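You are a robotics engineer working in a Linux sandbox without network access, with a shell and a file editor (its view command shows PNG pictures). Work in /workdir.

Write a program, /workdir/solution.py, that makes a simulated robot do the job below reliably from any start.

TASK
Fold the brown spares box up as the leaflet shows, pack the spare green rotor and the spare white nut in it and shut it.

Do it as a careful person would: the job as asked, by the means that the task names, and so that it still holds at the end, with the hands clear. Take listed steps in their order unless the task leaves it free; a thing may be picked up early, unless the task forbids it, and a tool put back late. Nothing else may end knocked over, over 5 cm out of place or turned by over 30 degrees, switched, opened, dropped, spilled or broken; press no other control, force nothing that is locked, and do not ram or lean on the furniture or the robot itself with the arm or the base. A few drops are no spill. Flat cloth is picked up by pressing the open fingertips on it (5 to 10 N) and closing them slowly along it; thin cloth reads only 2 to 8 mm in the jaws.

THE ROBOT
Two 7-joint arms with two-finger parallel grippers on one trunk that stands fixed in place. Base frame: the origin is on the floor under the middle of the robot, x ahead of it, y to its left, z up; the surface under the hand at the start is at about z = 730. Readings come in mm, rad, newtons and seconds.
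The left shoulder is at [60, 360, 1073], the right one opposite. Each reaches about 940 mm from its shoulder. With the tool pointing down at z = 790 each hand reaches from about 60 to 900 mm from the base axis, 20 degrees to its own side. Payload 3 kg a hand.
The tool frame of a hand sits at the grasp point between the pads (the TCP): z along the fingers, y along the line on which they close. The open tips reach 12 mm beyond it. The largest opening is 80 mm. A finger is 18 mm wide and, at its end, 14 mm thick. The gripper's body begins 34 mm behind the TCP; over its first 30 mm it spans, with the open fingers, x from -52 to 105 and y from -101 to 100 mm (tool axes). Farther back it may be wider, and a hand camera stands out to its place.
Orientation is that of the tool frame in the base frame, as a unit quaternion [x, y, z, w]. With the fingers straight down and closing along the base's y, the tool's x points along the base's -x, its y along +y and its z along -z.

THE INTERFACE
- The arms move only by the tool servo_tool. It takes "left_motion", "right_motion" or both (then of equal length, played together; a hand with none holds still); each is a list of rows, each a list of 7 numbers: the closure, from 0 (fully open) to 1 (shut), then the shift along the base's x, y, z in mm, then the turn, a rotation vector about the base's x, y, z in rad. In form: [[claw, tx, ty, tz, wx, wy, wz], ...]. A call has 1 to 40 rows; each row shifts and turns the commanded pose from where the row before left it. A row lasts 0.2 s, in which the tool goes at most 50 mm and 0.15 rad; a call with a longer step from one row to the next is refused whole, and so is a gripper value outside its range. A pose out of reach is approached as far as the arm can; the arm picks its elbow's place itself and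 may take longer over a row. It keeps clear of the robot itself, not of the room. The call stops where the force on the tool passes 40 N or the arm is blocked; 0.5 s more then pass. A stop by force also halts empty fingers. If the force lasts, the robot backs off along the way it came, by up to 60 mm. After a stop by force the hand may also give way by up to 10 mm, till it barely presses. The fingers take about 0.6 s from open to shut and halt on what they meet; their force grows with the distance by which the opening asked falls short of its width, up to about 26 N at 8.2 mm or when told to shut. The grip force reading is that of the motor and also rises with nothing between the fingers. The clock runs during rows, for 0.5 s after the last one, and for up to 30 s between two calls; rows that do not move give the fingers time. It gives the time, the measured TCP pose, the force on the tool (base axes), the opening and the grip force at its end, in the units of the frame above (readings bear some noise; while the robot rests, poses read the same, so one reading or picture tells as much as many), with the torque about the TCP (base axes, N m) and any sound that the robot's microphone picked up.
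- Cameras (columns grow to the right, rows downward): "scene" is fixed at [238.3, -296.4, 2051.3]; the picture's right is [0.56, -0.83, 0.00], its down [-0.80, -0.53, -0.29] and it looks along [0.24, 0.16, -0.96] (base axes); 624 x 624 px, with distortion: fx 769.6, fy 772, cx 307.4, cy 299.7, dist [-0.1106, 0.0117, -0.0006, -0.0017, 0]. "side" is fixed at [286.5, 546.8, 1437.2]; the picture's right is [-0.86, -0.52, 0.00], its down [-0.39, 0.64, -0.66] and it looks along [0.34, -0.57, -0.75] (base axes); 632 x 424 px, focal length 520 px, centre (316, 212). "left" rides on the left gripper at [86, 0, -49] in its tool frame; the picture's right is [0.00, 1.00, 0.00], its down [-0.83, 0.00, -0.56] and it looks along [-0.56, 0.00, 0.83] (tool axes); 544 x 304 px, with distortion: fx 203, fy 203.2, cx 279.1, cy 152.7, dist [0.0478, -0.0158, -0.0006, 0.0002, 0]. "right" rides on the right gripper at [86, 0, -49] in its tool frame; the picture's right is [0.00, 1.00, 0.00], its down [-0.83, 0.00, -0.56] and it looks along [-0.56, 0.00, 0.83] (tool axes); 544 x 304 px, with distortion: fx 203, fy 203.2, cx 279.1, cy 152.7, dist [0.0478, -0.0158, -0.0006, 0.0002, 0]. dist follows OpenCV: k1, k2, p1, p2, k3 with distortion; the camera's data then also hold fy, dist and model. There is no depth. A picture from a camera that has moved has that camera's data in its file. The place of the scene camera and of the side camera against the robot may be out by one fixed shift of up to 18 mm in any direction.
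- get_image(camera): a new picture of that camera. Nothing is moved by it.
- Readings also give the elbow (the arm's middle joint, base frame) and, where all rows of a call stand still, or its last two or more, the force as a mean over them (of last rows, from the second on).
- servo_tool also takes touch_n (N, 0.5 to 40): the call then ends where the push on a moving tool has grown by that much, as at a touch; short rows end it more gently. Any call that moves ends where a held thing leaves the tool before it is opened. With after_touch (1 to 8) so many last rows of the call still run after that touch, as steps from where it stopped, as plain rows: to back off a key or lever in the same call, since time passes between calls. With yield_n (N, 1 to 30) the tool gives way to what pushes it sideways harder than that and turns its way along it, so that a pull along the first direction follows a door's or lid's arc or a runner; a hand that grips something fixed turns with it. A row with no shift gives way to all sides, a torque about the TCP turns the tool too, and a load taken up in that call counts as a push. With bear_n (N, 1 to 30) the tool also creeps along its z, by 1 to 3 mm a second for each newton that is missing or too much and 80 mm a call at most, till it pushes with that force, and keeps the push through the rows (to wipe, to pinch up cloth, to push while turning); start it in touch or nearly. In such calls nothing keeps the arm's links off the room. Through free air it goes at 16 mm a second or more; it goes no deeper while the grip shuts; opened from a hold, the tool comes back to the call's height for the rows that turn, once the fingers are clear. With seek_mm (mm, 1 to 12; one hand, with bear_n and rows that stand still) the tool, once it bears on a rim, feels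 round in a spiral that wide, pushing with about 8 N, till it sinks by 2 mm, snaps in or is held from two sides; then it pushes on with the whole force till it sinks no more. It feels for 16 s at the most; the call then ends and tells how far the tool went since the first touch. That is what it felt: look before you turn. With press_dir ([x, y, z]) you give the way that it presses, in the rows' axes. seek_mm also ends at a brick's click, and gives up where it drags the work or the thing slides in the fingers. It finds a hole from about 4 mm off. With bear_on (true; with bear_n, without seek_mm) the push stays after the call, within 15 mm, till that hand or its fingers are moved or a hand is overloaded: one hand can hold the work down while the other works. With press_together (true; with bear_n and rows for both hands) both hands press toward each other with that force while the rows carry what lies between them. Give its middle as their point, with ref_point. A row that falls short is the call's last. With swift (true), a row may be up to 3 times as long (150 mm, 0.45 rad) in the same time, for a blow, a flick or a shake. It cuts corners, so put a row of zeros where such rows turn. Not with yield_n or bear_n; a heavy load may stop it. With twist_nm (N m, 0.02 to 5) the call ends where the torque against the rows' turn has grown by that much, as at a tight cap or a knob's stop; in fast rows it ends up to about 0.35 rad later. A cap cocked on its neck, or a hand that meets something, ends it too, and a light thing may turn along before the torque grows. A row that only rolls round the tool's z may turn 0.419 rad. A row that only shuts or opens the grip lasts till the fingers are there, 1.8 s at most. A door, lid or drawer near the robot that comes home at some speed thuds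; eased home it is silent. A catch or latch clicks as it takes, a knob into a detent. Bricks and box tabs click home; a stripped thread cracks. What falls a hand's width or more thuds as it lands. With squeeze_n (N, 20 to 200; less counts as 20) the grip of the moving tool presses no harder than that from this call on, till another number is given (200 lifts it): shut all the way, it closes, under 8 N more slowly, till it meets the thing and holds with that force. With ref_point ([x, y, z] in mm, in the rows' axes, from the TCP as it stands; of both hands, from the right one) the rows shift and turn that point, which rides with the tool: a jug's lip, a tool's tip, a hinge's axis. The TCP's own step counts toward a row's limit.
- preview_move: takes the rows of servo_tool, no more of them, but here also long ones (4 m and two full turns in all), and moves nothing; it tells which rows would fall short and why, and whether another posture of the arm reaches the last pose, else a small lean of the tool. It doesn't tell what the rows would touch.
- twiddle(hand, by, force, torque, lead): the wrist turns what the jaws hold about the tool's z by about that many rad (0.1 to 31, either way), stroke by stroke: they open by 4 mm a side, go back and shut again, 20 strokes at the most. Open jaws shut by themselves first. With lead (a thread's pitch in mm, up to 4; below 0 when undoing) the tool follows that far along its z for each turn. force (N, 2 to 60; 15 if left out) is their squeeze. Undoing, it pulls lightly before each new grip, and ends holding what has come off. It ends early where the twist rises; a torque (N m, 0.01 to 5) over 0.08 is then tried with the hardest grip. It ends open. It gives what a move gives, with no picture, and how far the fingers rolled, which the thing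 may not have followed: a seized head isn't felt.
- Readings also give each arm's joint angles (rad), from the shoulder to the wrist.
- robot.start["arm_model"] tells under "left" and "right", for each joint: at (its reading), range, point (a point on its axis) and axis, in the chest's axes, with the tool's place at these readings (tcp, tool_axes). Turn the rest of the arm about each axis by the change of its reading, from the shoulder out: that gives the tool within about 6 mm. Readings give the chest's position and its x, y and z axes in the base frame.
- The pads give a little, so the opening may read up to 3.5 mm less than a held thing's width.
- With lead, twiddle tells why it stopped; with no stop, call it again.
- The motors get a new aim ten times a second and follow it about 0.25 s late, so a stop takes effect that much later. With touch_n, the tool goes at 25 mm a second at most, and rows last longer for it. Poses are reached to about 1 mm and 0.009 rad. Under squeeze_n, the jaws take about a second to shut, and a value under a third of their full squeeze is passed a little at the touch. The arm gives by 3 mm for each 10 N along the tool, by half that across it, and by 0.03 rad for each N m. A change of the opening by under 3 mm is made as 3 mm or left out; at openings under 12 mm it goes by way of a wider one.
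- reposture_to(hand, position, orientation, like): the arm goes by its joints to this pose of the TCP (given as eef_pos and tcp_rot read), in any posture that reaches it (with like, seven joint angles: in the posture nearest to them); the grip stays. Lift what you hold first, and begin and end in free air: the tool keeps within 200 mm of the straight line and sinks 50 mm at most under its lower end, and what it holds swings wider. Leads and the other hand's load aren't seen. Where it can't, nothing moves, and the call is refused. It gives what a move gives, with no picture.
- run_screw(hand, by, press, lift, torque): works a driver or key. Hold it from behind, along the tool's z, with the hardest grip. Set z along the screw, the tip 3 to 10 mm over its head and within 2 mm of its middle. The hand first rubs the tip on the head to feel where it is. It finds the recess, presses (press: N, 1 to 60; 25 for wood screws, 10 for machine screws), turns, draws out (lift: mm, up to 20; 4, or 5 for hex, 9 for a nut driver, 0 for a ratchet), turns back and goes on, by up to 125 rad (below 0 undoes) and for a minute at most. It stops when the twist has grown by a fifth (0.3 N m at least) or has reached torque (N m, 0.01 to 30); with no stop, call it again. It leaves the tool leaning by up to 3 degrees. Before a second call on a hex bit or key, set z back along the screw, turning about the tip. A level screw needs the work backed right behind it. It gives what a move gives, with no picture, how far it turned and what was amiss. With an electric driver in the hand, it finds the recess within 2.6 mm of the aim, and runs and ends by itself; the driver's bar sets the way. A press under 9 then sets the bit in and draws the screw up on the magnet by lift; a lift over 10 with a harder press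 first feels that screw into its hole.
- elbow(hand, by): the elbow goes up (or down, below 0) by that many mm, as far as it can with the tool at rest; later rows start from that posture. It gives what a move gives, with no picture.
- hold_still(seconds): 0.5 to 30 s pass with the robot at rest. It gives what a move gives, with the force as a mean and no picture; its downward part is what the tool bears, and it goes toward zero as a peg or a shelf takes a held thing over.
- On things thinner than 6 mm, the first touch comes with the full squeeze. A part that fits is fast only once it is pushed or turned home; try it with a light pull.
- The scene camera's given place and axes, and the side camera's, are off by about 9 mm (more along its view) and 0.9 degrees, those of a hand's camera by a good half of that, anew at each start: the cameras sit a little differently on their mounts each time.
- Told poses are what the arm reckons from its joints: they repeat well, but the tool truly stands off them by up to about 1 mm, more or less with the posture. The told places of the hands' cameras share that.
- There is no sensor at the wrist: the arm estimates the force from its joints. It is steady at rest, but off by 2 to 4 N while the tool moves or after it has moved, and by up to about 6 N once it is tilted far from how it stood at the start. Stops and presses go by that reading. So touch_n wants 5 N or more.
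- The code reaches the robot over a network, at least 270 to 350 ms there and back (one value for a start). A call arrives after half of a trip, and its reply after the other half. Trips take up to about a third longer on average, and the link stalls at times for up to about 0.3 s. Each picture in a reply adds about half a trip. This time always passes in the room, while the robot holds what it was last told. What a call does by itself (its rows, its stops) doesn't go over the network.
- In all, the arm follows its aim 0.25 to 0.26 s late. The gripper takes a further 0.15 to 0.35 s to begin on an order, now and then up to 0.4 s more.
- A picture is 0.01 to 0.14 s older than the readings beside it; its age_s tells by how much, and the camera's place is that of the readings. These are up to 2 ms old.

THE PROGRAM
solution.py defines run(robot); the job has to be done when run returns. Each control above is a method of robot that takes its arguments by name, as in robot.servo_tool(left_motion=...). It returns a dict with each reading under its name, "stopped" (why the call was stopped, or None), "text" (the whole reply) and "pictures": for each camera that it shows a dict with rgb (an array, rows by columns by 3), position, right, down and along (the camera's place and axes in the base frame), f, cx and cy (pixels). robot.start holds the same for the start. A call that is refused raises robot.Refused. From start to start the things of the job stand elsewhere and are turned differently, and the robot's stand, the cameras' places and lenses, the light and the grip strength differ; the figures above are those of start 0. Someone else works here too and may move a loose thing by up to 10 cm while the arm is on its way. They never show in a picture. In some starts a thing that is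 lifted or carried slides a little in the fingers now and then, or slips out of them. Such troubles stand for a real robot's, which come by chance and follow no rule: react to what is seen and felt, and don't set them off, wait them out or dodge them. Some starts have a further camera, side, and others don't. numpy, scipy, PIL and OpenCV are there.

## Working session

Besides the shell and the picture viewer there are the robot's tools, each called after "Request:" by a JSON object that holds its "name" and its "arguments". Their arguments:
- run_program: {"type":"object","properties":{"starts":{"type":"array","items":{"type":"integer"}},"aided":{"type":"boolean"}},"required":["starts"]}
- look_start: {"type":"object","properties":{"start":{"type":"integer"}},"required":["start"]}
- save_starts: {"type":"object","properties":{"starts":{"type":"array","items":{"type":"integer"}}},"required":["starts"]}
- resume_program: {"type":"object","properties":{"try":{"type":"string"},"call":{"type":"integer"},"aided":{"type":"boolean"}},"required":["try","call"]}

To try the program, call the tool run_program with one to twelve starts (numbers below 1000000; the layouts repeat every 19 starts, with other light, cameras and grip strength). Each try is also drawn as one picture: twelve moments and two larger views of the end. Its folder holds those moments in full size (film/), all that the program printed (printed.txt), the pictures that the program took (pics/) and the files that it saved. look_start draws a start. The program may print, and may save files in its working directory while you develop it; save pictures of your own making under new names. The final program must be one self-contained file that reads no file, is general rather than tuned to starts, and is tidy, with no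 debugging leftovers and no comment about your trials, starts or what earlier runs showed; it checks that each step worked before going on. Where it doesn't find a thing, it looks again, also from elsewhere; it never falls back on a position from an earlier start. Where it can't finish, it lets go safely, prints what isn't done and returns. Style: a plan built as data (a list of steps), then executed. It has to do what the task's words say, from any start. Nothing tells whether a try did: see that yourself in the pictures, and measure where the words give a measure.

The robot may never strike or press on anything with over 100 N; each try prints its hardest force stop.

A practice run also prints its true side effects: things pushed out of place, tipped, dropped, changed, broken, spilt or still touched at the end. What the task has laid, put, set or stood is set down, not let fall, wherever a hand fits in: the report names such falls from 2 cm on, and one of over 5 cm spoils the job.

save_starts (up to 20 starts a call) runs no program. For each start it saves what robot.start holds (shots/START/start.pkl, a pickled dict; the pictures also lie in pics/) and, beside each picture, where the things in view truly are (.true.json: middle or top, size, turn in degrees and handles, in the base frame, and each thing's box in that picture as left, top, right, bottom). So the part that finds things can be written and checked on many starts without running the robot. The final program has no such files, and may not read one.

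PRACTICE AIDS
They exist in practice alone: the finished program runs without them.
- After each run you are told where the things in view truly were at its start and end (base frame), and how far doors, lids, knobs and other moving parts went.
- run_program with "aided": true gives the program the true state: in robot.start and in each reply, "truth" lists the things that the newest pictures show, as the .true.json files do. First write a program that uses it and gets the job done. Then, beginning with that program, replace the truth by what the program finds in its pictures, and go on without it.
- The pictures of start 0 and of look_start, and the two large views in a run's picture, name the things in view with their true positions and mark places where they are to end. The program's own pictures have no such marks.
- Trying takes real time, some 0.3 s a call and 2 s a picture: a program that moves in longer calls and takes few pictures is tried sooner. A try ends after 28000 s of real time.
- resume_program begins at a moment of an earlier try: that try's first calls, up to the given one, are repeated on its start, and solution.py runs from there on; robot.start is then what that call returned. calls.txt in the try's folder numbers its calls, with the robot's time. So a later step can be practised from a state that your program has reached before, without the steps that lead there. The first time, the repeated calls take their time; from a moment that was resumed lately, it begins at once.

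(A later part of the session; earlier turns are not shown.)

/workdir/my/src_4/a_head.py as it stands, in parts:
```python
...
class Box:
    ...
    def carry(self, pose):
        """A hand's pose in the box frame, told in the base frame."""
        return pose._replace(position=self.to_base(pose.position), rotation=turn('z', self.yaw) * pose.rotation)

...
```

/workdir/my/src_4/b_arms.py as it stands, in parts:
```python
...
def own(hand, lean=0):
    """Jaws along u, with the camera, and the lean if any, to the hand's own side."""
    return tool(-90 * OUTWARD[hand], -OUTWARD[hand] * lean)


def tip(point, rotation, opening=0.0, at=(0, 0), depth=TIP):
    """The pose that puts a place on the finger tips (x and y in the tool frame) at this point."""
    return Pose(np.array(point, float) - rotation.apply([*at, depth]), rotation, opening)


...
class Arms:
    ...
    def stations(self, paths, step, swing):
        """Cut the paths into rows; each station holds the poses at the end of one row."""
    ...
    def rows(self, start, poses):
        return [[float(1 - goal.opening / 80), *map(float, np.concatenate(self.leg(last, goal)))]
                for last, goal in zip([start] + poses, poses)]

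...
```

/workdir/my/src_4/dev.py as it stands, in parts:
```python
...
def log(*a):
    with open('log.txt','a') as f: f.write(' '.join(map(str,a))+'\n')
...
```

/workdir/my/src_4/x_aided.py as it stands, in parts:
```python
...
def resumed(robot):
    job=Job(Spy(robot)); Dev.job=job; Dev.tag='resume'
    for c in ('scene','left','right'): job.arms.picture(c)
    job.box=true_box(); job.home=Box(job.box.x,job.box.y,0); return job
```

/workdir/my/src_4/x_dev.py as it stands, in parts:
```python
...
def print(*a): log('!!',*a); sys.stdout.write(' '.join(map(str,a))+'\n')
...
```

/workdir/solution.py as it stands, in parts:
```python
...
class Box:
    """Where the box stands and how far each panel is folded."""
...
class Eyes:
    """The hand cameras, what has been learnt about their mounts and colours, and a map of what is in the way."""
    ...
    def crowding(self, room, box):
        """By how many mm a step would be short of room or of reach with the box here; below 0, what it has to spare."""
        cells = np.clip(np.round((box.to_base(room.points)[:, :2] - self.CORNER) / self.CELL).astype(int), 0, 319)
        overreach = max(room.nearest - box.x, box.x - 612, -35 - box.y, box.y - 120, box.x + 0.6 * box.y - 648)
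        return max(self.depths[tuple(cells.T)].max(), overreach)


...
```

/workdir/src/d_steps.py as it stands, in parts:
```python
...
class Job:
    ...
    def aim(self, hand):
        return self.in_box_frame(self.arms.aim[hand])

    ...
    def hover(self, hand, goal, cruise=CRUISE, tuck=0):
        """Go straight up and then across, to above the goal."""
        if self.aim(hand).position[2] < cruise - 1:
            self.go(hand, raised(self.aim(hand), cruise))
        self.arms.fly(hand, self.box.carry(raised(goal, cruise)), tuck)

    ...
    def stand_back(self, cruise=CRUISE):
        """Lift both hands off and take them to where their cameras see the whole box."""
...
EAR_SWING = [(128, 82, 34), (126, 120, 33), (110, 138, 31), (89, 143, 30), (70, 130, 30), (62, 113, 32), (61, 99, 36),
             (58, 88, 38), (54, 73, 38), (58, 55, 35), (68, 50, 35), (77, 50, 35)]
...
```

```bash
cd /workdir && G=25 python3 dry.py 541,-29,-7 505,-36,-20 535,-1,5 588,-5,2 476,54,-15 422,-3,-21 511,91,-6 641,-5,3 498,40,-12 467,1,24 409,-62,-19 611,74,-8 526,-3,-4 591,-103,-16 500,12,-13 593,-70,-13 474,76,14 509,46,-10 582,-29,32 "near side" 2>&1 | grep -v "^total\|^survey" | paste - - | cut -c1-170
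```

```text
--- box 541.0 -29.0	stand the near side up    48s  hand -2 (reach)
--- box 505.0 -36.0	stand the near side up    48s  hand -2 (reach) sink 24 (flyr<stand_back)
--- box 535.0 -1.0	stand the near side up    48s  hand -2 (reach)
--- box 588.0 -5.0	stand the near side up    48s  hand -2 (reach)
--- box 476.0 54.0	stand the near side up    48s  hand -2 (reach)
--- box 422.0 -3.0	stand the near side up    48s  hand -2 (reach) sink 31 (flyr<pin)
--- box 511.0 91.0	stand the near side up    48s  hand -2 (reach)
--- box 641.0 -5.0	stand the near side up    48s  gap 18 (reach:l7/knob) hand -2 (reach)
--- box 498.0 40.0	stand the near side up    48s  hand -2 (reach)
--- box 467.0 1.0	stand the near side up    48s  hand -2 (reach)
--- box 409.0 -62.0	stand the near side up    48s  hand -2 (reach)
--- box 611.0 74.0	stand the near side up    48s  hand -2 (reach)
--- box 526.0 -3.0	stand the near side up    48s  hand -2 (reach)
--- box 591.0 -103.0	stand the near side up    48s  hand -2 (reach)
--- box 500.0 12.0	stand the near side up    48s  hand -2 (reach)
--- box 593.0 -70.0	stand the near side up    48s  hand -2 (reach)
--- box 474.0 76.0	stand the near side up    48s  hand -2 (reach)
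--- box 509.0 46.0	stand the near side up    48s  hand -2 (reach)
--- box 582.0 -29.0	stand the near side up    48s  hand -2 (reach)
```

```bash
cd /workdir && for v in 20 24; do sed -i "s/([0-9]* if s == NEAR else 45)/($v if s == NEAR else 45)/" src/d_steps.py; G=25 python3 dry.py 641,-5,3 409,-62,-19 582,-29,32 "near side" 2>&1 | grep -v "^total\|^survey" | paste - - | cut -c1-170; done
```

```text
--- box 641.0 -5.0	stand the near side up    48s  hand 7 (pry)
--- box 409.0 -62.0	stand the near side up    48s  hand 7 (pry)
--- box 582.0 -29.0	stand the near side up    48s  hand 7 (pry)
--- box 641.0 -5.0	stand the near side up    48s  hand 11 (pry)
--- box 409.0 -62.0	stand the near side up    48s  hand 11 (pry)
--- box 582.0 -29.0	stand the near side up    48s  hand 11 (pry)
```

```bash
cd /workdir && sed -i "s/([0-9]* if s == NEAR else 45)/(20 if s == NEAR else 45)/" src/d_steps.py && ./B
```

```text
(no output)
```

Request:
{"name": "run_program", "arguments": {"starts": [44,45,46,47,48,53], "aided": true}}

```text
start 44: the program ran to its end; ended at 289 s after 142 calls; force stops 0; side effects: none; picture: runs/111_start44/film.png
truly, at the start (base frame, mm): brown spares box middle [511.0, 91.0, 731.0], turned -6.0 degrees; spare green rotor middle [403.0, -259.0, 746.0], turned 165.0 degrees; brown spares box inside top [511.0, 93.0, 733.0], turned -6.0 degrees; spare white nut middle [475.0, -195.0, 743.0], turned 135.0 degrees; brown spares box back wall middle [522.0, 204.0, 731.0], turned to -0.0 degrees (shut 90.0, open 0.0); brown spares box right back ear middle [642.0, 191.0, 731.0], turned to 0.0 degrees (shut 90.0, open 0.0); brown spares box lid middle [533.0, 312.0, 731.0], turned to 0.0 degrees (shut 90.0, open 0.0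); brown spares box right lid wing middle [644.0, 303.0, 731.0], turned to 0.0 degrees (shut 90.0, open 0.0); grey tray middle [431.0, -239.0, 735.0], turned 135.0 degrees; brown spares box right side middle [631.0, 79.0, 731.0], turned to 0.0 degrees (shut 90.0, open 0.0); brown spares box left back ear middle [402.0, 216.0, 731.0], turned to 0.0 degrees (shut 90.0, open 0.0); yellow t-shirt middle [829.0, -353.0, 765.0], its own corners (two of the hem, then the upper outer ends) [[910.0, -358.0, 732.0], [834.0, -376.0, 731.0], [813.0, -255.0, 731.0], [890.0, -426.0, 733.0]], the middle of its top edge [737.0, -300.0, 732.0], 17% lying open; brown spares box left lid wing middle [424.0, 326.0, 731.0], turned to 0.0 degrees (shut 90.0, open 0.0); brown spares box left side middle [391.0, 104.0, 731.0], turned to 0.0 degrees (shut 90.0, open 0.0); brown spares box lid flap middle [544.0, 414.0, 731.0], turned to 0.0 degrees (shut 90.0, open 0.0); brown spares box inner wall middle [494.0, -75.0, 731.0], turned to -0.0 degrees (shut 90.0, open 0.0)
truly, at the end (base frame, mm): brown spares box middle [446.0, 108.0, 732.0], turned 0.0 degrees; spare green rotor middle [403.0, -259.0, 746.0], turned 165.0 degrees; brown spares box inside top [446.0, 110.0, 733.0], turned 0.0 degrees; spare white nut middle [475.0, -195.0, 743.0], turned 135.0 degrees; brown spares box wall top middle [445.0, -32.0, 732.0], turned to 0.3 degrees (shut 90.0, open 0.0); brown spares box inner wall middle [445.0, -59.0, 732.0], turned to -0.0 degrees (shut 90.0, open 0.0); brown spares box front wall middle [445.0, -5.0, 732.0], turned to -0.0 degrees (shut 90.0, open 0.0); brown spares box right front ear middle [559.0, -1.0, 756.0], turned to -39.3 degrees (shut 90.0, open 0.0); brown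 spares box left front ear middle [329.0, 1.0, 756.0], turned to -40.8 degrees (shut 90.0, open 0.0); brown spares box lid flap middle [448.0, 433.0, 731.0], turned to 0.0 degrees (shut 90.0, open 0.0); brown spares box left side middle [349.0, 109.0, 756.0], turned to 90.0 degrees (shut 90.0, open 0.0); brown spares box right side middle [541.0, 108.0, 756.0], turned to 91.9 degrees (shut 90.0, open 0.0); brown spares box right lid wing middle [558.0, 332.0, 732.0], turned to 0.1 degrees (shut 90.0, open 0.0); brown spares box lid middle [447.0, 330.0, 731.0], turned to 0.0 degrees (shut 90.0, open 0.0); grey tray middle [431.0, -239.0, 735.0], turned 135.0 degrees; brown spares box left lid wing middle [336.0, 334.0, 732.0], turned to 0.1 degrees (shut 90.0, open 0.0)
truly, parts that move: brown spares box back wall turns from 90 (shut) to 0 (open) degrees: -0 at the start, -0 to 0.3 on the way, 0 at the end; brown spares box right back ear turns from 90 (shut) to 0 (open) degrees: 0 at the start, -77.9 to 0.3 on the way, -39.3 at the end; brown spares box lid turns from 90 (shut) to 0 (open) degrees: 0 at the start, 0 to 0 on the way, 0 at the end; brown spares box right lid wing turns from 90 (shut) to 0 (open) degrees: 0 at the start, 0 to 0.1 on the way, 0.1 at the end; brown spares box right side turns from 90 (shut) to 0 (open) degrees: 0 at the start, 0 to 160.8 on the way, 91.9 at the end; brown spares box left back ear turns from 90 (shut) to 0 (open) degrees: 0 at the start, -78.9 to 0 on the way, -40.9 at the end; brown spares box left lid wing turns from 90 (shut) to 0 (open) degrees: 0 at the start, 0 to 0.1 on the way, 0.1 at the end; brown spares box left side turns from 90 (shut) to 0 (open) degrees: 0 at the start, 0 to 161.6 on the way, 90 at the end
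While trying to turn the back ears in: stopped in row 3 (left hand): the arm was blocked (arm near the robot's body); the commanded pose is now the measured one
While trying to turn the back ears in: stopped in row 3 (left hand): the arm was blocked (arm near the robot's body); the commanded pose is now the measured one
While trying to turn the back ears in: stopped in row 3 (left hand): the arm was blocked (arm near the robot's body); the commanded pose is now the measured one
While trying to turn the back ears in: stopped in row 3 (left hand): the arm was blocked (arm near the robot's body); the commanded pose is now the measured one
While trying to turn the back ears in: stopped in row 3 (left hand): the arm was blocked (arm near the robot's body); the commanded pose is now the measured one
Stopped: could not turn the back ears in. Not done: turn the back ears in; turn the front ears in; roll the front wall over the ears; bend the far wing up; bend the near wing up; bend the flap up; raise the back wall; pack the rotor; pack the nut; shut the lid.

start 45: the program ran to its end; ended at 684 s after 304 calls; force stops 0; side effects: none; picture: runs/111_start45/film.png
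truly, at the start (base frame, mm): brown spares box middle [641.0, -5.0, 731.0], turned 3.0 degrees; spare green rotor middle [570.0, -367.0, 746.0], turned 75.0 degrees; brown spares box inside top [641.0, -3.0, 733.0], turned 3.0 degrees; spare white nut middle [633.0, -439.0, 743.0], turned 45.0 degrees; grey tray middle [590.0, -395.0, 735.0], turned 45.0 degrees; brown spares box left back ear middle [514.0, 100.0, 731.0], turned to 0.0 degrees (shut 90.0, open 0.0); brown spares box left side middle [520.0, -12.0, 731.0], turned to 0.0 degrees (shut 90.0, open 0.0); brown spares box left lid wing middle [517.0, 212.0, 731.0], turned to 0.0 degrees (shut 90.0, open 0.0); brown spares box back wall middle [634.0, 108.0, 731.0], turned to -0.0 degrees (shut 90.0, open 0.0); brown spares box left front ear middle [527.0, -127.0, 731.0], turned to -0.0 degrees (shut 90.0, open 0.0); brown spares box lid middle [627.0, 216.0, 731.0], turned to 0.0 degrees (shut 90.0, open 0.0); brown spares box front wall middle [647.0, -118.0, 731.0], turned to -0.0 degrees (shut 90.0, open 0.0); brown spares box wall top middle [649.0, -145.0, 731.0], turned to -0.0 degrees (shut 90.0, open 0.0); brown spares box inner wall middle [651.0, -172.0, 731.0], turned to 0.0 degrees (shut 90.0, open 0.0); brown spares box right back ear middle [754.0, 115.0, 731.0], turned to 0.0 degrees (shut 90.0, open 0.0); brown spares box right side middle [761.0, 2.0, 731.0], turned to 0.0 degrees (shut 90.0, open 0.0)
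truly, at the end (base frame, mm): brown spares box middle [598.0, -4.0, 731.0], turned -2.0 degrees; brown spares box inside top [598.0, -3.0, 733.0], turned -2.0 degrees; spare white nut middle [652.0, -10.0, 742.0], turned 90.0 degrees; brown spares box wall top middle [595.0, -90.0, 780.0], turned to 80.5 degrees (shut 90.0, open 0.0); brown spares box front wall middle [595.0, -94.0, 756.0], turned to 89.5 degrees (shut 90.0, open 0.0); brown spares box inner wall middle [595.0, -87.0, 757.0], turned to 98.5 degrees (shut 90.0, open 0.0); brown spares box lid flap middle [595.0, -82.0, 753.0], turned to 86.3 degrees (shut 90.0, open 0.0); brown spares box right front ear middle [663.0, -92.0, 756.0], turned to 89.6 degrees (shut 90.0, open 0.0); brown spares box left front ear middle [528.0, -88.0, 756.0], turned to 89.6 degrees (shut 90.0, open 0.0); brown spares box lid middle [598.0, 2.0, 776.0], turned to 93.7 degrees (shut 90.0, open 0.0); brown spares box right lid wing middle [690.0, -3.0, 757.0], turned to 90.9 degrees (shut 90.0, open 0.0); brown spares box left lid wing middle [506.0, 2.0, 757.0], turned to 90.9 degrees (shut 90.0, open 0.0); brown spares box right side middle [694.0, -7.0, 756.0], turned to 89.5 degrees (shut 90.0, open 0.0); brown spares box left side middle [501.0, -1.0, 756.0], turned to 89.5 degrees (shut 90.0, open 0.0); brown spares box back wall middle [601.0, 85.0, 756.0], turned to 88.5 degrees (shut 90.0, open 0.0); brown spares box right back ear middle [670.0, 79.0, 756.0], turned to 89.7 degrees (shut 90.0, open 0.0)
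truly, parts that move: brown spares box left back ear turns from 90 (shut) to 0 (open) degrees: 0 at the start, -78.9 to 170 on the way, 89.7 at the end; brown spares box left side turns from 90 (shut) to 0 (open) degrees: 0 at the start, 0 to 161.5 on the way, 89.5 at the end; brown spares box left lid wing turns from 90 (shut) to 0 (open) degrees: 0 at the start, 0 to 172 on the way, 90.9 at the end; brown spares box back wall turns from 90 (shut) to 0 (open) degrees: -0 at the start, -0.2 to 90.5 on the way, 88.5 at the end; brown spares box left front ear turns from 90 (shut) to 0 (open) degrees: -0 at the start, -78.9 to 167.3 on the way, 89.6 at the end; brown spares box lid turns from 90 (shut) to 0 (open) degrees: 0 at the start, 0 to 93.7 on the way, 93.7 at the end; brown spares box front wall turns from 90 (shut) to 0 (open) degrees: -0 at the start, -0 to 92.3 on the way, 89.5 at the end; brown spares box wall top turns from 90 (shut) to 0 (open) degrees: -0 at the start, -0.8 to 81.8 on the way, 80.5 at the end
While trying to pack the nut: the nut is not where it was seen
The box is folded, packed and shut.

start 46: the program ran to its end; ended at 648 s after 291 calls; force stops 1, the hardest at 40 N; side effects: none; picture: runs/111_start46/film.png
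truly, at the start (base frame, mm): brown spares box middle [498.0, 40.0, 731.0], turned -12.0 degrees; spare green rotor middle [566.0, -328.0, 746.0], turned 169.0 degrees; brown spares box inside top [499.0, 41.0, 733.0], turned -12.0 degrees; spare white nut middle [634.0, -260.0, 743.0], turned 139.0 degrees; grey tray middle [593.0, -307.0, 735.0], turned 139.0 degrees; brown spares box right lid wing middle [654.0, 236.0, 731.0], turned to 0.0 degrees (shut 90.0, open 0.0); brown spares box right back ear middle [640.0, 125.0, 731.0], turned to 0.0 degrees (shut 90.0, open 0.0); brown spares box lid middle [545.0, 256.0, 731.0], turned to 0.0 degrees (shut 90.0, open 0.0); brown spares box back wall middle [522.0, 150.0, 731.0], turned to -0.0 degrees (shut 90.0, open 0.0); brown spares box inner wall middle [463.0, -124.0, 731.0], turned to 0.0 degrees (shut 90.0, open 0.0); brown spares box lid flap middle [567.0, 357.0, 731.0], turned to 0.0 degrees (shut 90.0, open 0.0); brown spares box right side middle [616.0, 14.0, 731.0], turned to 0.0 degrees (shut 90.0, open 0.0); brown spares box wall top middle [469.0, -98.0, 731.0], turned to -0.0 degrees (shut 90.0, open 0.0); brown spares box left lid wing middle [437.0, 282.0, 731.0], turned to 0.0 degrees (shut 90.0, open 0.0); spares box leaflet middle [869.0, 40.0, 863.0], turned -83.0 degrees; brown spares box left back ear middle [404.0, 175.0, 731.0], turned to 0.0 degrees (shut 90.0, open 0.0)
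truly, at the end (base frame, mm): brown spares box middle [523.0, 49.0, 731.0], turned -2.0 degrees; spare green rotor middle [488.0, 49.0, 745.0], turned -164.0 degrees; brown spares box inside top [523.0, 51.0, 733.0], turned -2.0 degrees; spare white nut middle [579.0, 47.0, 742.0], turned 137.0 degrees; brown spares box wall top middle [520.0, -36.0, 780.0], turned to 80.6 degrees (shut 90.0, open 0.0); brown spares box front wall middle [520.0, -40.0, 756.0], turned to 89.5 degrees (shut 90.0, open 0.0); brown spares box inner wall middle [520.0, -33.0, 757.0], turned to 98.5 degrees (shut 90.0, open 0.0); brown spares box lid flap middle [520.0, -28.0, 754.0], turned to 86.2 degrees (shut 90.0, open 0.0); brown spares box right front ear middle [587.0, -39.0, 756.0], turned to 89.6 degrees (shut 90.0, open 0.0); brown spares box left front ear middle [452.0, -34.0, 756.0], turned to 89.6 degrees (shut 90.0, open 0.0); brown spares box lid middle [523.0, 56.0, 777.0], turned to 93.7 degrees (shut 90.0, open 0.0); brown spares box right lid wing middle [615.0, 50.0, 758.0], turned to 90.8 degrees (shut 90.0, open 0.0); brown spares box right side middle [620.0, 46.0, 756.0], turned to 89.5 degrees (shut 90.0, open 0.0); brown spares box left lid wing middle [432.0, 57.0, 758.0], turned to 90.9 degrees (shut 90.0, open 0.0); brown spares box left side middle [427.0, 53.0, 756.0], turned to 89.5 degrees (shut 90.0, open 0.0); brown spares box back wall middle [527.0, 139.0, 756.0], turned to 88.3 degrees (shut 90.0, open 0.0)
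truly, parts that move: brown spares box right lid wing turns from 90 (shut) to 0 (open) degrees: 0 at the start, 0 to 172 on the way, 90.8 at the end; brown spares box right back ear turns from 90 (shut) to 0 (open) degrees: 0 at the start, -77.3 to 167 on the way, 89.8 at the end; brown spares box lid turns from 90 (shut) to 0 (open) degrees: 0 at the start, 0 to 93.7 on the way, 93.7 at the end; brown spares box back wall turns from 90 (shut) to 0 (open) degrees: -0 at the start, -0.2 to 90.5 on the way, 88.3 at the end; brown spares box inner wall turns from 90 (shut) to 0 (open) degrees: 0 at the start, -1.1 to 115.8 on the way, 98.5 at the end; brown spares box lid flap turns from 90 (shut) to 0 (open) degrees: 0 at the start, 0 to 131.8 on the way, 86.2 at the end; brown spares box right side turns from 90 (shut) to 0 (open) degrees: 0 at the start, 0 to 160.7 on the way, 89.5 at the end; brown spares box wall top turns from 90 (shut) to 0 (open) degrees: -0 at the start, -0.7 to 81.7 on the way, 80.6 at the end
The box is folded, packed and shut.

start 47: the program ran to its end; ended at 677 s after 297 calls; force stops 0; side effects: none; picture: runs/111_start47/film.png
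truly, at the start (base frame, mm): brown spares box middle [467.0, 1.0, 731.0], turned 24.0 degrees; spare green rotor middle [490.0, -362.0, 746.0], turned -95.0 degrees; brown spares box inside top [466.0, 3.0, 733.0], turned 24.0 degrees; spare white nut middle [415.0, -302.0, 743.0], turned -125.0 degrees; brown spares box right side middle [577.0, 50.0, 731.0], turned to 0.0 degrees (shut 90.0, open 0.0); brown spares box right back ear middle [532.0, 153.0, 731.0], turned to 0.0 degrees (shut 90.0, open 0.0); brown spares box right front ear middle [624.0, -55.0, 731.0], turned to -0.0 degrees (shut 90.0, open 0.0); brown spares box back wall middle [421.0, 105.0, 731.0], turned to -0.0 degrees (shut 90.0, open 0.0); brown spares box right lid wing middle [477.0, 251.0, 731.0], turned to 0.0 degrees (shut 90.0, open 0.0); spares box leaflet middle [854.0, 51.0, 863.0], turned -99.0 degrees; grey tray middle [465.0, -338.0, 735.0], turned -125.0 degrees; brown spares box front wall middle [513.0, -103.0, 731.0], turned to -0.0 degrees (shut 90.0, open 0.0); brown spares box lid middle [378.0, 203.0, 731.0], turned to -0.0 degrees (shut 90.0, open 0.0); brown spares box wall top middle [524.0, -128.0, 731.0], turned to -0.0 degrees (shut 90.0, open 0.0); brown spares box inner wall middle [535.0, -152.0, 731.0], turned to -0.0 degrees (shut 90.0, open 0.0); brown spares box left side middle [357.0, -48.0, 731.0], turned to 0.0 degrees (shut 90.0, open 0.0)
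truly, at the end (base frame, mm): brown spares box middle [531.0, -1.0, 731.0], turned -2.0 degrees; spare green rotor middle [506.0, -5.0, 745.0], turned -59.0 degrees; brown spares box inside top [531.0, 0.0, 733.0], turned -2.0 degrees; spare white nut middle [586.0, -3.0, 742.0], turned -109.0 degrees; brown spares box wall top middle [527.0, -87.0, 780.0], turned to 87.2 degrees (shut 90.0, open 0.0); brown spares box front wall middle [527.0, -91.0, 756.0], turned to 89.4 degrees (shut 90.0, open 0.0); brown spares box inner wall middle [527.0, -83.0, 756.0], turned to 91.9 degrees (shut 90.0, open 0.0); brown spares box lid flap middle [527.0, -79.0, 753.0], turned to 86.4 degrees (shut 90.0, open 0.0); brown spares box right front ear middle [594.0, -90.0, 756.0], turned to 89.6 degrees (shut 90.0, open 0.0); brown spares box left front ear middle [460.0, -84.0, 756.0], turned to 89.6 degrees (shut 90.0, open 0.0); brown spares box lid middle [531.0, 5.0, 776.0], turned to 93.6 degrees (shut 90.0, open 0.0); brown spares box right lid wing middle [623.0, -2.0, 757.0], turned to 90.9 degrees (shut 90.0, open 0.0); brown spares box right side middle [627.0, -6.0, 756.0], turned to 89.9 degrees (shut 90.0, open 0.0); brown spares box left lid wing middle [439.0, 6.0, 757.0], turned to 90.9 degrees (shut 90.0, open 0.0); brown spares box left side middle [434.0, 3.0, 756.0], turned to 90.0 degrees (shut 90.0, open 0.0); brown spares box back wall middle [535.0, 88.0, 756.0], turned to 88.7 degrees (shut 90.0, open 0.0)
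truly, parts that move: brown spares box right side turns from 90 (shut) to 0 (open) degrees: 0 at the start, 0 to 160.7 on the way, 89.9 at the end; brown spares box right back ear turns from 90 (shut) to 0 (open) degrees: 0 at the start, -77.5 to 167.6 on the way, 89.5 at the end; brown spares box right front ear turns from 90 (shut) to 0 (open) degrees: -0 at the start, -77.6 to 164.8 on the way, 89.6 at the end; brown spares box back wall turns from 90 (shut) to 0 (open) degrees: -0 at the start, -0.2 to 90.5 on the way, 88.7 at the end; brown spares box right lid wing turns from 90 (shut) to 0 (open) degrees: 0 at the start, 0 to 172 on the way, 90.9 at the end; brown spares box front wall turns from 90 (shut) to 0 (open) degrees: -0 at the start, -0 to 91.4 on the way, 89.4 at the end; brown spares box lid turns from 90 (shut) to 0 (open) degrees: -0 at the start, -0.1 to 93.6 on the way, 93.6 at the end; brown spares box wall top turns from 90 (shut) to 0 (open) degrees: -0 at the start, -0.9 to 89.4 on the way, 87.2 at the end
The box is folded, packed and shut.

start 48: the program ran to its end; ended at 397 s after 172 calls; force stops 0; side effects: spares box lid is still touched; picture: runs/111_start48/film.png
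truly, at the start (base frame, mm): brown spares box middle [409.0, -62.0, 731.0], turned -19.0 degrees; spare green rotor middle [390.0, -334.0, 746.0], turned 105.0 degrees; brown spares box inside top [410.0, -60.0, 733.0], turned -19.0 degrees; spare white nut middle [481.0, -363.0, 743.0], turned 75.0 degrees; brown spares box right back ear middle [560.0, 6.0, 731.0], turned to 0.0 degrees (shut 90.0, open 0.0); brown spares box right side middle [524.0, -101.0, 731.0], turned to 0.0 degrees (shut 90.0, open 0.0); brown spares box back wall middle [446.0, 45.0, 731.0], turned to -0.0 degrees (shut 90.0, open 0.0); grey tray middle [421.0, -348.0, 735.0], turned 75.0 degrees; brown spares box right lid wing middle [587.0, 115.0, 731.0], turned to 0.0 degrees (shut 90.0, open 0.0); brown spares box right front ear middle [486.0, -210.0, 731.0], turned to -0.0 degrees (shut 90.0, open 0.0); brown spares box lid middle [481.0, 147.0, 731.0], turned to 0.0 degrees (shut 90.0, open 0.0); brown spares box front wall middle [373.0, -169.0, 731.0], turned to -0.0 degrees (shut 90.0, open 0.0); spares box leaflet middle [816.0, 3.0, 863.0], turned -77.0 degrees; brown spares box left back ear middle [332.0, 84.0, 731.0], turned to 0.0 degrees (shut 90.0, open 0.0); brown spares box left side middle [295.0, -23.0, 731.0], turned to 0.0 degrees (shut 90.0, open 0.0); brown spares box wall top middle [364.0, -195.0, 731.0], turned to -0.0 degrees (shut 90.0, open 0.0)
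truly, at the end (base frame, mm): brown spares box middle [528.0, 5.0, 732.0], turned 1.0 degrees; spare green rotor middle [390.0, -334.0, 746.0], turned 105.0 degrees; brown spares box inside top [528.0, 7.0, 733.0], turned 1.0 degrees; spare white nut middle [481.0, -363.0, 743.0], turned 75.0 degrees; brown spares box lid middle [526.0, 226.0, 731.0], turned to 0.0 degrees (shut 90.0, open 0.0); brown spares box back wall middle [527.0, 118.0, 731.0], turned to -0.0 degrees (shut 90.0, open 0.0); brown spares box right lid wing middle [617.0, 230.0, 750.0], turned to 90.9 degrees (shut 90.0, open 0.0); brown spares box left back ear middle [457.0, 91.0, 756.0], turned to 87.8 degrees (shut 90.0, open 0.0); brown spares box left lid wing middle [415.0, 228.0, 732.0], turned to 0.2 degrees (shut 90.0, open 0.0); brown spares box right back ear middle [597.0, 93.0, 756.0], turned to 85.6 degrees (shut 90.0, open 0.0); brown spares box lid flap middle [525.0, 330.0, 732.0], turned to 0.1 degrees (shut 90.0, open 0.0); brown spares box left side middle [431.0, 4.0, 756.0], turned to 88.8 degrees (shut 90.0, open 0.0); brown spares box right side middle [625.0, 6.0, 756.0], turned to 88.8 degrees (shut 90.0, open 0.0); brown spares box inner wall middle [528.0, -77.0, 757.0], turned to 99.6 degrees (shut 90.0, open 0.0); brown spares box wall top middle [528.0, -81.0, 780.0], turned to 79.4 degrees (shut 90.0, open 0.0); brown spares box front wall middle [528.0, -84.0, 756.0], turned to 89.5 degrees (shut 90.0, open 0.0)
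truly, parts that move: brown spares box right back ear turns from 90 (shut) to 0 (open) degrees: 0 at the start, -78.5 to 165.8 on the way, 85.6 at the end; brown spares box right side turns from 90 (shut) to 0 (open) degrees: 0 at the start, 0 to 161 on the way, 88.8 at the end; brown spares box back wall turns from 90 (shut) to 0 (open) degrees: -0 at the start, -0.2 to 2.7 on the way, -0 at the end; brown spares box right lid wing turns from 90 (shut) to 0 (open) degrees: 0 at the start, 0 to 172 on the way, 90.9 at the end; brown spares box right front ear turns from 90 (shut) to 0 (open) degrees: -0 at the start, -78.6 to 166.1 on the way, 89.6 at the end; brown spares box lid turns from 90 (shut) to 0 (open) degrees: 0 at the start, 0 to 0.1 on the way, 0 at the end; brown spares box front wall turns from 90 (shut) to 0 (open) degrees: -0 at the start, -0 to 91.5 on the way, 89.5 at the end; brown spares box left back ear turns from 90 (shut) to 0 (open) degrees: 0 at the start, -78.9 to 170.3 on the way, 87.8 at the end
Stopped: -0.07125000000000004 is not a number from 0 to 1. Not done: bend the far wing up; bend the near wing up; bend the flap up; raise the back wall; pack the rotor; pack the nut; shut the lid.

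start 53: the program ran to its end; ended at 488 s after 218 calls; force stops 0; side effects: spares box lid is still touched; picture: runs/111_start53/film.png
truly, at the start (base frame, mm): brown spares box middle [593.0, -70.0, 731.0], turned -13.0 degrees; spare green rotor middle [511.0, -347.0, 746.0], turned -64.0 degrees; brown spares box inside top [594.0, -69.0, 733.0], turned -13.0 degrees; spare white nut middle [416.0, -334.0, 743.0], turned -94.0 degrees; brown spares box left back ear middle [500.0, 66.0, 731.0], turned to 0.0 degrees (shut 90.0, open 0.0); brown spares box left side middle [475.0, -44.0, 731.0], turned to 0.0 degrees (shut 90.0, open 0.0); brown spares box back wall middle [618.0, 40.0, 731.0], turned to -0.0 degrees (shut 90.0, open 0.0); brown spares box left lid wing middle [534.0, 173.0, 731.0], turned to 0.0 degrees (shut 90.0, open 0.0); brown spares box lid middle [641.0, 146.0, 731.0], turned to 0.0 degrees (shut 90.0, open 0.0); brown spares box left front ear middle [451.0, -156.0, 731.0], turned to -0.0 degrees (shut 90.0, open 0.0); grey tray middle [478.0, -338.0, 735.0], turned -94.0 degrees; brown spares box front wall middle [569.0, -181.0, 731.0], turned to -0.0 degrees (shut 90.0, open 0.0); brown spares box right back ear middle [735.0, 13.0, 731.0], turned to 0.0 degrees (shut 90.0, open 0.0); brown spares box wall top middle [563.0, -208.0, 731.0], turned to -0.0 degrees (shut 90.0, open 0.0); brown spares box inner wall middle [557.0, -234.0, 731.0], turned to -0.0 degrees (shut 90.0, open 0.0); brown spares box right side middle [711.0, -97.0, 731.0], turned to 0.0 degrees (shut 90.0, open 0.0)
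truly, at the end (base frame, mm): brown spares box middle [533.0, 15.0, 732.0], turned -1.0 degrees; spare green rotor middle [511.0, -347.0, 746.0], turned -64.0 degrees; brown spares box inside top [533.0, 17.0, 733.0], turned -1.0 degrees; spare white nut middle [416.0, -334.0, 743.0], turned -94.0 degrees; brown spares box lid middle [537.0, 236.0, 731.0], turned to 0.0 degrees (shut 90.0, open 0.0); brown spares box lid flap middle [538.0, 328.0, 750.0], turned to 68.2 degrees (shut 90.0, open 0.0); brown spares box back wall middle [535.0, 128.0, 731.0], turned to -0.0 degrees (shut 90.0, open 0.0); brown spares box right lid wing middle [628.0, 238.0, 750.0], turned to 91.1 degrees (shut 90.0, open 0.0); brown spares box left lid wing middle [445.0, 241.0, 750.0], turned to 91.1 degrees (shut 90.0, open 0.0); brown spares box right back ear middle [604.0, 101.0, 756.0], turned to 87.2 degrees (shut 90.0, open 0.0); brown spares box left back ear middle [465.0, 103.0, 756.0], turned to 87.7 degrees (shut 90.0, open 0.0); brown spares box right side middle [630.0, 14.0, 756.0], turned to 89.2 degrees (shut 90.0, open 0.0); brown spares box left side middle [436.0, 17.0, 756.0], turned to 89.2 degrees (shut 90.0, open 0.0); brown spares box inner wall middle [532.0, -67.0, 756.0], turned to 90.9 degrees (shut 90.0, open 0.0); brown spares box wall top middle [532.0, -71.0, 780.0], turned to 88.2 degrees (shut 90.0, open 0.0); brown spares box front wall middle [532.0, -74.0, 756.0], turned to 89.4 degrees (shut 90.0, open 0.0)
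truly, parts that move: brown spares box left back ear turns from 90 (shut) to 0 (open) degrees: 0 at the start, -78.9 to 168.8 on the way, 87.7 at the end; brown spares box left side turns from 90 (shut) to 0 (open) degrees: 0 at the start, 0 to 161.3 on the way, 89.2 at the end; brown spares box back wall turns from 90 (shut) to 0 (open) degrees: -0 at the start, -0.2 to 2 on the way, -0 at the end; brown spares box left lid wing turns from 90 (shut) to 0 (open) degrees: 0 at the start, 0 to 172 on the way, 91.1 at the end; brown spares box lid turns from 90 (shut) to 0 (open) degrees: 0 at the start, 0 to 0.1 on the way, 0 at the end; brown spares box left front ear turns from 90 (shut) to 0 (open) degrees: -0 at the start, -78.9 to 168.7 on the way, 89.6 at the end; brown spares box front wall turns from 90 (shut) to 0 (open) degrees: -0 at the start, -0 to 91.4 on the way, 89.4 at the end; brown spares box right back ear turns from 90 (shut) to 0 (open) degrees: 0 at the start, -77.6 to 168.5 on the way, 87.2 at the end
Stopped: -0.07250000000000001 is not a number from 0 to 1. Not done: bend the flap up; raise the back wall; pack the rotor; pack the nut; shut the lid.
```

```bash
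cd /workdir && my/G 111_start44 "^== slide" 1,5 | cut -c1-150; my/G 111_start44 "^== turn the back" 1,12 | cut -c1-190; python3 - <<'EOF'
import pickle,numpy as np
f=open('/workdir/runs/111_start44/data.pkl','rb'); n=0
while True:
    try: r,aim,w=pickle.load(f)
    except EOFError: break
    if r['stopped'] and n<2: n+=1; print(r['t'],r['left_eef_pos'],np.degrees(r['left_joint angles']).round(),r['left_elbow'],r['right_eef_pos'],np.degrees(r['right_joint angles']).round(),r['right_elbow'])
EOF
my/S 111 | cut -c1-260
```

```text
== slide to 445,110 [-10, 11, -5, 45, 77]
[75] reach  L -97,20,38 e 0,0,0 F -2,2,0 w60.0 |
[77] slide  L -97,20,38 e 0,0,0 F -2,2,0 w2.9 | LS=90
[79] slide  L -167,23,38 e 0,1,0 F 0,2,1 w2.9 | box=-68,14 y6
[82] slide  L -97,21,80 e 0,1,0 F 0,2,-1 w59.8 | box=0,2 y0
== turn the back ears in
[150] reach  R -1,-124,22 e -1,0,0 F 0,-1,2 w60.0 | box=0,2 y-0
[152] press  R -1,-125,15 e 1,0,7 F -1,-4,21 w60.0 | box=0,2 y-0
[155] fly  L -128,82,125 e 0,0,0 F -2,3,0 | box=0,2 y-0
[158] reach  L -130,83,84 e -2,1,38 F -1,3,-1 (r F 0,-2,3) stopped in row 3 (left hand): the arm was blocked (arm near the robot's body); the commanded pose is 
!! While trying to turn the back ears in: stopped in row 3 (left hand): the arm was blocked (arm near the robot's body); the commanded pose is now the measured 
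>> at 444,109 y-0.4 err 0.4,-1.1,0.1 LB=-15(-41) RB=-37(-39) q0.98 clicks 0
[180] reach  R 0,-124,23 e 0,0,1 F 1,-1,1 w60.0 |
[181] press  R 0,-125,15 e 1,0,7 F -1,-4,20 w59.8 |
[185] fly  L -127,82,126 e 1,0,1 F 0,2,-1 |
[187] reach  L -129,83,84 e -1,1,38 F -2,2,0 (r F 1,-2,2) stopped in row 3 (left hand): the arm was blocked (arm near the robot's body); the commanded pose is n
!! While trying to turn the back ears in: stopped in row 3 (left hand): the arm was blocked (arm near the robot's body); the commanded pose is now the measured 
158.1 [315.0, 192.9, 813.7] [-59.   6.  82. 170. -33.  11. -35.] [153.9, 358.1, 1385.9] [442.2, -16.1, 745.5] [ -6.  45.  42. 126. -61.  33.  -7.] [331.1, -335.0, 1254.2]
187.4 [316.4, 192.6, 814.1] [-58.   6.  81. 170. -33.  11. -35.] [154.0, 357.0, 1386.0] [443.6, -16.7, 745.5] [ -6.  45.  42. 126. -61.  33.  -7.] [330.9, -335.1, 1253.9]
111_start44
   stand far side up | slide to 445,110 [-10, 11, -5, 45, 77] | @445,110 y0.3 err 0.2,-1.7,0.3 q0.98 c0 | @444,109 y-0.4 err -0.1,-1.8,0.0 RS=90(92) RF=-39(-39) RB=-36(-39) q0.98 c0
   turn back ears in | [158]reach:STOP lthe arm was blocked (arm near  | !!  stopped in row 3 (left hand): the arm was blocked (arm near the ro | [161]lift_off:OOR | @444,109 y-0.4 err 0.4,-1.1,0.1 LB=-15(-41) RB=-37(-39) q0.98 c0 | [187]reach:STOP lthe arm wa
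111_start48
   stand far side up | slide to 460,10 [-13, -20, -20, 30, 62] | @460,11 y0.2 err -1.2,0.8,0.2 q0.98 c0 | @459,9 y-0.6 err -1.2,1.2,0.0 RS=90(92) RF=-42(-40) RB=-38(-40) q0.98 c0
   bend far wing up | slide to 525,5 [40, -4, 23, -9, -3] | @525,5 y0.1 err -0.6,0.6,0.1 q0.96 c2 | !! Stopped: -0.07125000000000004 is not a number from 0 to 1. Not done
111_start53
   stand far side up | slide to 535,20 [-42, -32, -42, -45, -13] | @535,19 y-0.3 err -0.1,0.2,-0.3 q0.99 c0 | @535,18 y-1.0 err -0.4,0.8,0.1 RS=91(92) RF=-38(-39) RB=-14(-39) q0.99 c0
   bend flap up | !! Stopped: -0.07250000000000001 is not a number from 0 to 1. Not done
111_start46
   stand near side up | [38]pry:STOP r40 | @500,38 y-13.2 err 0.2,0.4,0.1 LS=94(92) LF=-41(-40) LB=-43(-40) q0.99 c0
   stand far side up | slide to 525,75 [-11, -13, -45, -35, -3] | @525,75 y0.2 err -0.6,0.3,0.2 q0.99 c0 | @525,74 y-0.6 err 0.0,-0.3,0.1 RS=90(92) RF=-41(-39) RB=-14(-39) q0.99 c0
   roll front wall ov | [304]lock_front_wall:STOP rthe held thing left the tool;  | @525,73 y-0.4 err 0.3,0.1,0.1 FW=86(90) WT=100(81) IW=88(98) LS=90(89) RS=91(89) LF=87(90) RF=87(90) q0.96 c2
   shut lid | @522,49 y-2.2 err -0.5,0.3,0.0 BW=85(88) LID=95(94) q0.90 c2 | !! The box is folded, packed and shut.
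111_start47
   stand far side up | slide to 495,110 [-8, -10, -10, -5, 27] | @495,110 y-0.1 err 0.4,-0.8,-0.1 q0.98 c0 | @495,109 y-0.8 err -0.0,0.1,0.3 RS=91(92) RF=-38(-39) RB=-36(-39) q0.99 c0
   bend near wing up | slide to 535,20 [36, -19, -50, -11, -13] | @534,20 y-0.2 err -0.0,-0.3,0.3 q0.95 c2 | @533,19 y-0.5 err 0.8,-0.1,0.2 LW=87(91) q0.96 c2
   shut lid | @530,-2 y-2.2 err -1.1,-0.7,0.1 BW=83(89) LID=98(94) q0.89 c2 | !! The box is folded, packed and shut.
111_start45
   stand far side up | slide to 600,20 [-8, -8, -8, -12, -12] | @600,20 y0.0 err -0.5,-0.6,0.0 q0.99 c0 | @599,18 y-0.8 err -0.0,-0.6,0.3 RS=89(91) RF=-38(-38) RB=-38(-38) q1.00 c0
   pack nut | spot nut None 633,-439,743 | !!  the nut is not where it was seen | @597,13 y-0.5 err 0.4,-2.5,-0.5 q0.93 c2 | spot nut None 572,-393,743 | @597,14 y-0.5 err 0.3,-2.3,-0.5 q0.93 c2
   shut lid | @597,-6 y-1.6 err -1.1,-1.9,0.1 BW=83(88) LID=97(94) q0.90 c2 | !! The box is folded, packed and shut.
```

View /workdir/runs/111_start44/film.png

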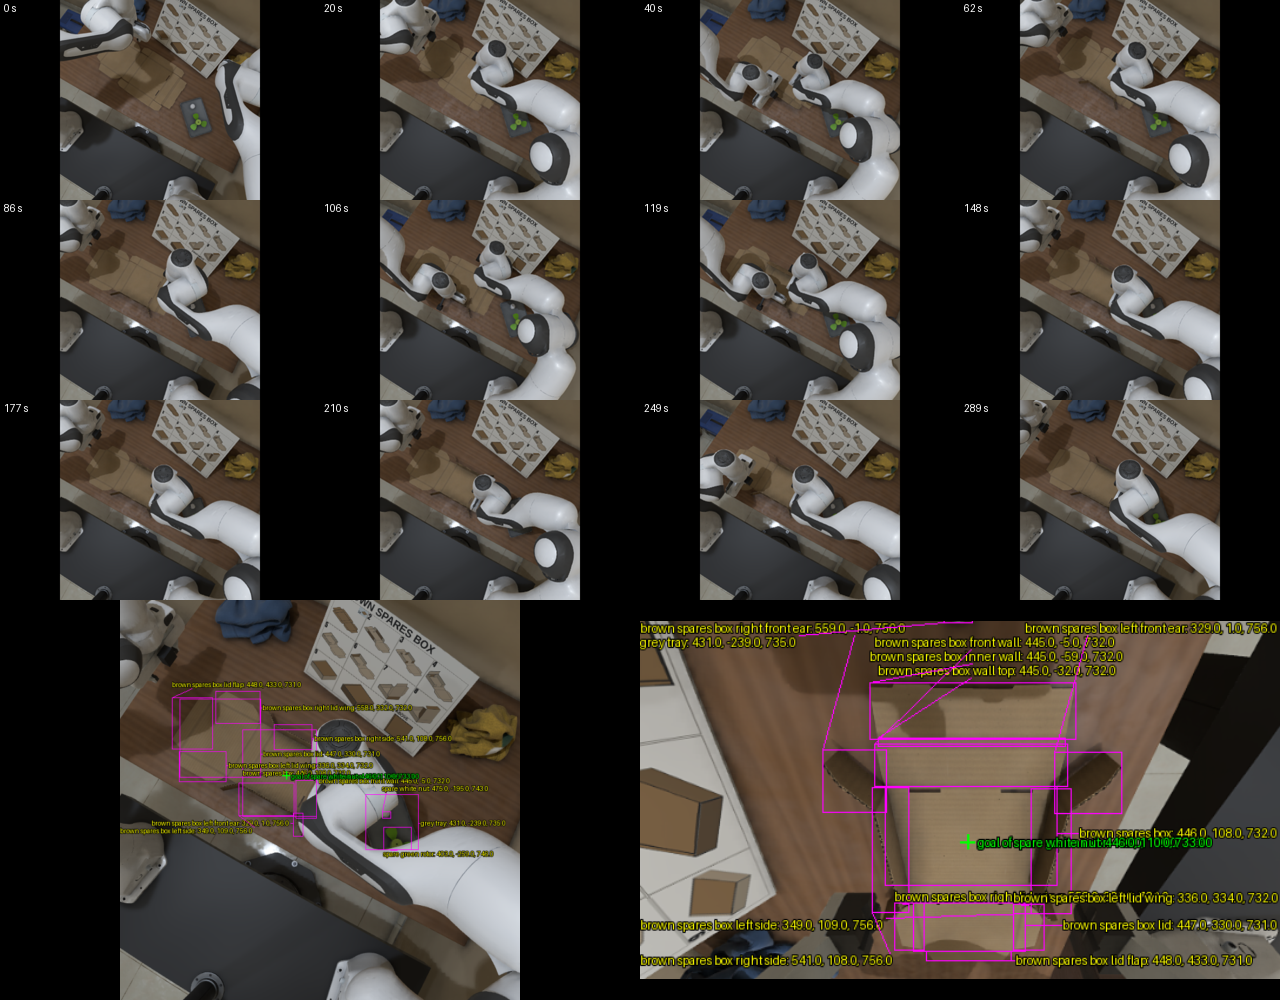

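```bash
cd /workdir && cat > my/rooms.py <<'EOF'
import sys,pickle,numpy as np; sys.path.insert(0,'/workdir')
import solution as S
e=S.Eyes(None); e.depths=pickle.load(open(f'/workdir/runs/{sys.argv[1]}/eyes.pkl','rb'))[2]
xs=range(420,545,10)
for n in sys.argv[2:]:
    r=getattr(S,n+'_ROOM'); print(n,' '.join(f'{x:4d}' for x in xs))
    for y in range(120,-40,-15): print(f'{y:4d}',' '.join(f'{e.crowding(r._replace(nearest=0),S.Box(x,y,0)):4.0f}' for x in xs))
EOF
python3 my/rooms.py 111_start44 BACK FRONT; grep -B2 "^== turn the back" runs/111_start44/log.txt | head -1 | cut -c1-40;  my/C 144 111_start44; grep "^== slide" runs/0[89]*start6/log.txt runs/0[89]*start25/log.txt | cut -c1-100
```

```text
BACK  420  430  440  450  460  470  480  490  500  510  520  530  540
 120    0    0    0    0    0    0    0    0    0    0    0    0    4
 105  -15  -15  -15  -15  -15  -15  -15  -15  -15  -15  -15   -8    5
  90  -27  -27  -27  -27  -27  -27  -27  -27  -27  -23  -15   -4    9
  75  -11  -11  -11  -11  -11  -11  -11  -11  -11  -11  -11   -4   11
  60    8    8    5    8    8    8    8    8    5    8    8    8   11
  45   22   19   16   20   22   22   22   19   16   20   22   22   22
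  30   27   26   26   27   27   27   27   26   26   27   27   27   27
  15   42   38   37   41   42   42   42   38   37   41   42   42   42
   0   53   49   48   49   53   53   53   49   48   49   53   53   53
 -15   60   59   55   59   60   60   60   59   55   59   60   60   60
 -30   71   70   66   70   71   71   71   70   66   70   71   71   71
FRONT  420  430  440  450  460  470  480  490  500  510  520  530  540
 120   20   15   11    0    0    0    0    0    0   11   11   16   27
 105   33   26   20   13    4   -4   -9  -11    4   11   11   16   27
  90   38   33   30   20   15   11    5   -4    4   11   11   17   26
  75   51   44   38   31   26   22   19   13    8   15   15   17   26
  60   60   55   49   42   38   35   27   22   15   22   27   27   31
  45   66   60   55   48   48   42   37   31   22   25   31   34   38
  30   66   60   59   59   59   53   48   42   33   27   31   34   38
  15   66   64   70   70   70   64   59   53   44   41   42   42   42
   0   66   71   71   71   71   66   60   55   48   49   53   53   53
 -15   71   71   71   71   71   66   60   59   55   59   60   60   60
 -30   71   71   71   71   71   71   71   70   66   70   71   71   71
[141] stand_back  L 65,300,192 e 0,0,0 F
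65 141.8 s get_image
runs/082_start6/log.txt:== slide to 440,95 [-11, 26, 50]
runs/082_start6/log.txt:== slide to 440,95 [-11, 26, 50]
runs/082_start6/log.txt:== slide to 440,95 [-11, 26, 50]
runs/082_start6/log.txt:== slide to 480,110 [27, -9, 10]
runs/082_start6/log.txt:== slide to 505,20 [47, 42, -15]grep: runs/0[89]*start25/log.txt: No such file or directory
```

```bash
cd /workdir && cat > src/t.py <<'EOF'
def run(robot):
    job=resumed(robot,'111_start44')
    def trial(hand,toward,x,y):
        job.box=Box(x,y,0)
        way=[job.box.carry(tip((-u,toward*v,z),own(hand))) for u,v,z in EAR_SWING]
        job.hover(hand,tip((-128,toward*82,34),own(hand)))
        st=job.arms.stations({hand:way},45,0.13)
        r=robot.preview_move(**{hand+'_motion':job.arms.rows(job.arms.aim[hand],[s[hand] for s in st])})
        log(hand,x,y,' '.join(l for l in r['text'].split('\n') if not l.startswith(('t:','left_','right_','chest')))[:230])
    for x,y in ((445,110),(455,110),(465,110),(475,110),(485,120),(445,60),(455,60),(440,20)): trial('left',1,x,y)
    job.box=Box(444,109,0); job.stand_back()
    for x,y in ((440,-35),(455,-35),(440,0)): trial('right',-1,x,y)
EOF
./B t
```

```text
(no output)
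```

Request:
{"name": "resume_program", "arguments": {"try": "111_start44", "call": 65, "aided": true}}

```text
start 44: the program ran to its end; ended at 180 s after 32 calls; force stops 0; side effects: none; picture: runs/112_start44/film.png
truly, at the start (base frame, mm): brown spares box middle [511.0, 91.0, 731.0], turned -6.0 degrees; spare green rotor middle [403.0, -259.0, 746.0], turned 165.0 degrees; brown spares box inside top [511.0, 93.0, 733.0], turned -6.0 degrees; spare white nut middle [475.0, -195.0, 743.0], turned 135.0 degrees; brown spares box back wall middle [522.0, 204.0, 731.0], turned to -0.0 degrees (shut 90.0, open 0.0); brown spares box right back ear middle [642.0, 191.0, 731.0], turned to 0.0 degrees (shut 90.0, open 0.0); brown spares box lid middle [533.0, 312.0, 731.0], turned to 0.0 degrees (shut 90.0, open 0.0); brown spares box right lid wing middle [644.0, 303.0, 731.0], turned to 0.0 degrees (shut 90.0, open 0.0); grey tray middle [431.0, -239.0, 735.0], turned 135.0 degrees; brown spares box right side middle [631.0, 79.0, 731.0], turned to 0.0 degrees (shut 90.0, open 0.0); brown spares box left back ear middle [402.0, 216.0, 731.0], turned to 0.0 degrees (shut 90.0, open 0.0); yellow t-shirt middle [829.0, -353.0, 765.0], its own corners (two of the hem, then the upper outer ends) [[910.0, -358.0, 732.0], [834.0, -376.0, 731.0], [813.0, -255.0, 731.0], [890.0, -426.0, 733.0]], the middle of its top edge [737.0, -300.0, 732.0], 17% lying open; brown spares box left lid wing middle [424.0, 326.0, 731.0], turned to 0.0 degrees (shut 90.0, open 0.0); brown spares box left side middle [391.0, 104.0, 731.0], turned to 0.0 degrees (shut 90.0, open 0.0); brown spares box lid flap middle [544.0, 414.0, 731.0], turned to 0.0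 degrees (shut 90.0, open 0.0); brown spares box inner wall middle [494.0, -75.0, 731.0], turned to -0.0 degrees (shut 90.0, open 0.0)
truly, at the end (base frame, mm): brown spares box middle [444.0, 111.0, 732.0], turned 0.0 degrees; spare green rotor middle [403.0, -259.0, 746.0], turned 165.0 degrees; brown spares box inside top [444.0, 112.0, 733.0], turned 0.0 degrees; spare white nut middle [475.0, -195.0, 743.0], turned 135.0 degrees; brown spares box left front ear middle [327.0, 4.0, 756.0], turned to -40.8 degrees (shut 90.0, open 0.0); brown spares box inner wall middle [443.0, -57.0, 732.0], turned to -0.0 degrees (shut 90.0, open 0.0); brown spares box wall top middle [443.0, -30.0, 732.0], turned to -0.0 degrees (shut 90.0, open 0.0); brown spares box front wall middle [443.0, -3.0, 732.0], turned to 0.0 degrees (shut 90.0, open 0.0); brown spares box lid flap middle [446.0, 435.0, 731.0], turned to 0.0 degrees (shut 90.0, open 0.0); brown spares box right lid wing middle [556.0, 334.0, 732.0], turned to 0.1 degrees (shut 90.0, open 0.0); brown spares box lid middle [445.0, 332.0, 731.0], turned to 0.0 degrees (shut 90.0, open 0.0); brown spares box left side middle [347.0, 111.0, 756.0], turned to 90.0 degrees (shut 90.0, open 0.0); grey tray middle [431.0, -239.0, 735.0], turned 135.0 degrees; brown spares box right back ear middle [557.0, 216.0, 756.0], turned to -39.3 degrees (shut 90.0, open 0.0); brown spares box left lid wing middle [335.0, 336.0, 732.0], turned to 0.1 degrees (shut 90.0, open 0.0); brown spares box back wall middle [445.0, 224.0, 732.0], turned to -0.0 degrees (shut 90.0, open 0.0)
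truly, parts that move: brown spares box back wall turns from 90 (shut) to 0 (open) degrees: -0 at the start, -0 to 0.3 on the way, -0 at the end; brown spares box right back ear turns from 90 (shut) to 0 (open) degrees: 0 at the start, -77.9 to 0.3 on the way, -39.3 at the end; brown spares box lid turns from 90 (shut) to 0 (open) degrees: 0 at the start, 0 to 0 on the way, 0 at the end; brown spares box right lid wing turns from 90 (shut) to 0 (open) degrees: 0 at the start, 0 to 0.1 on the way, 0.1 at the end; brown spares box right side turns from 90 (shut) to 0 (open) degrees: 0 at the start, 0 to 160.8 on the way, 91.9 at the end; brown spares box left back ear turns from 90 (shut) to 0 (open) degrees: 0 at the start, -78.9 to 0 on the way, -40.9 at the end; brown spares box left lid wing turns from 90 (shut) to 0 (open) degrees: 0 at the start, 0 to 0.1 on the way, 0.1 at the end; brown spares box left side turns from 90 (shut) to 0 (open) degrees: 0 at the start, 0 to 161.6 on the way, 90 at the end
```

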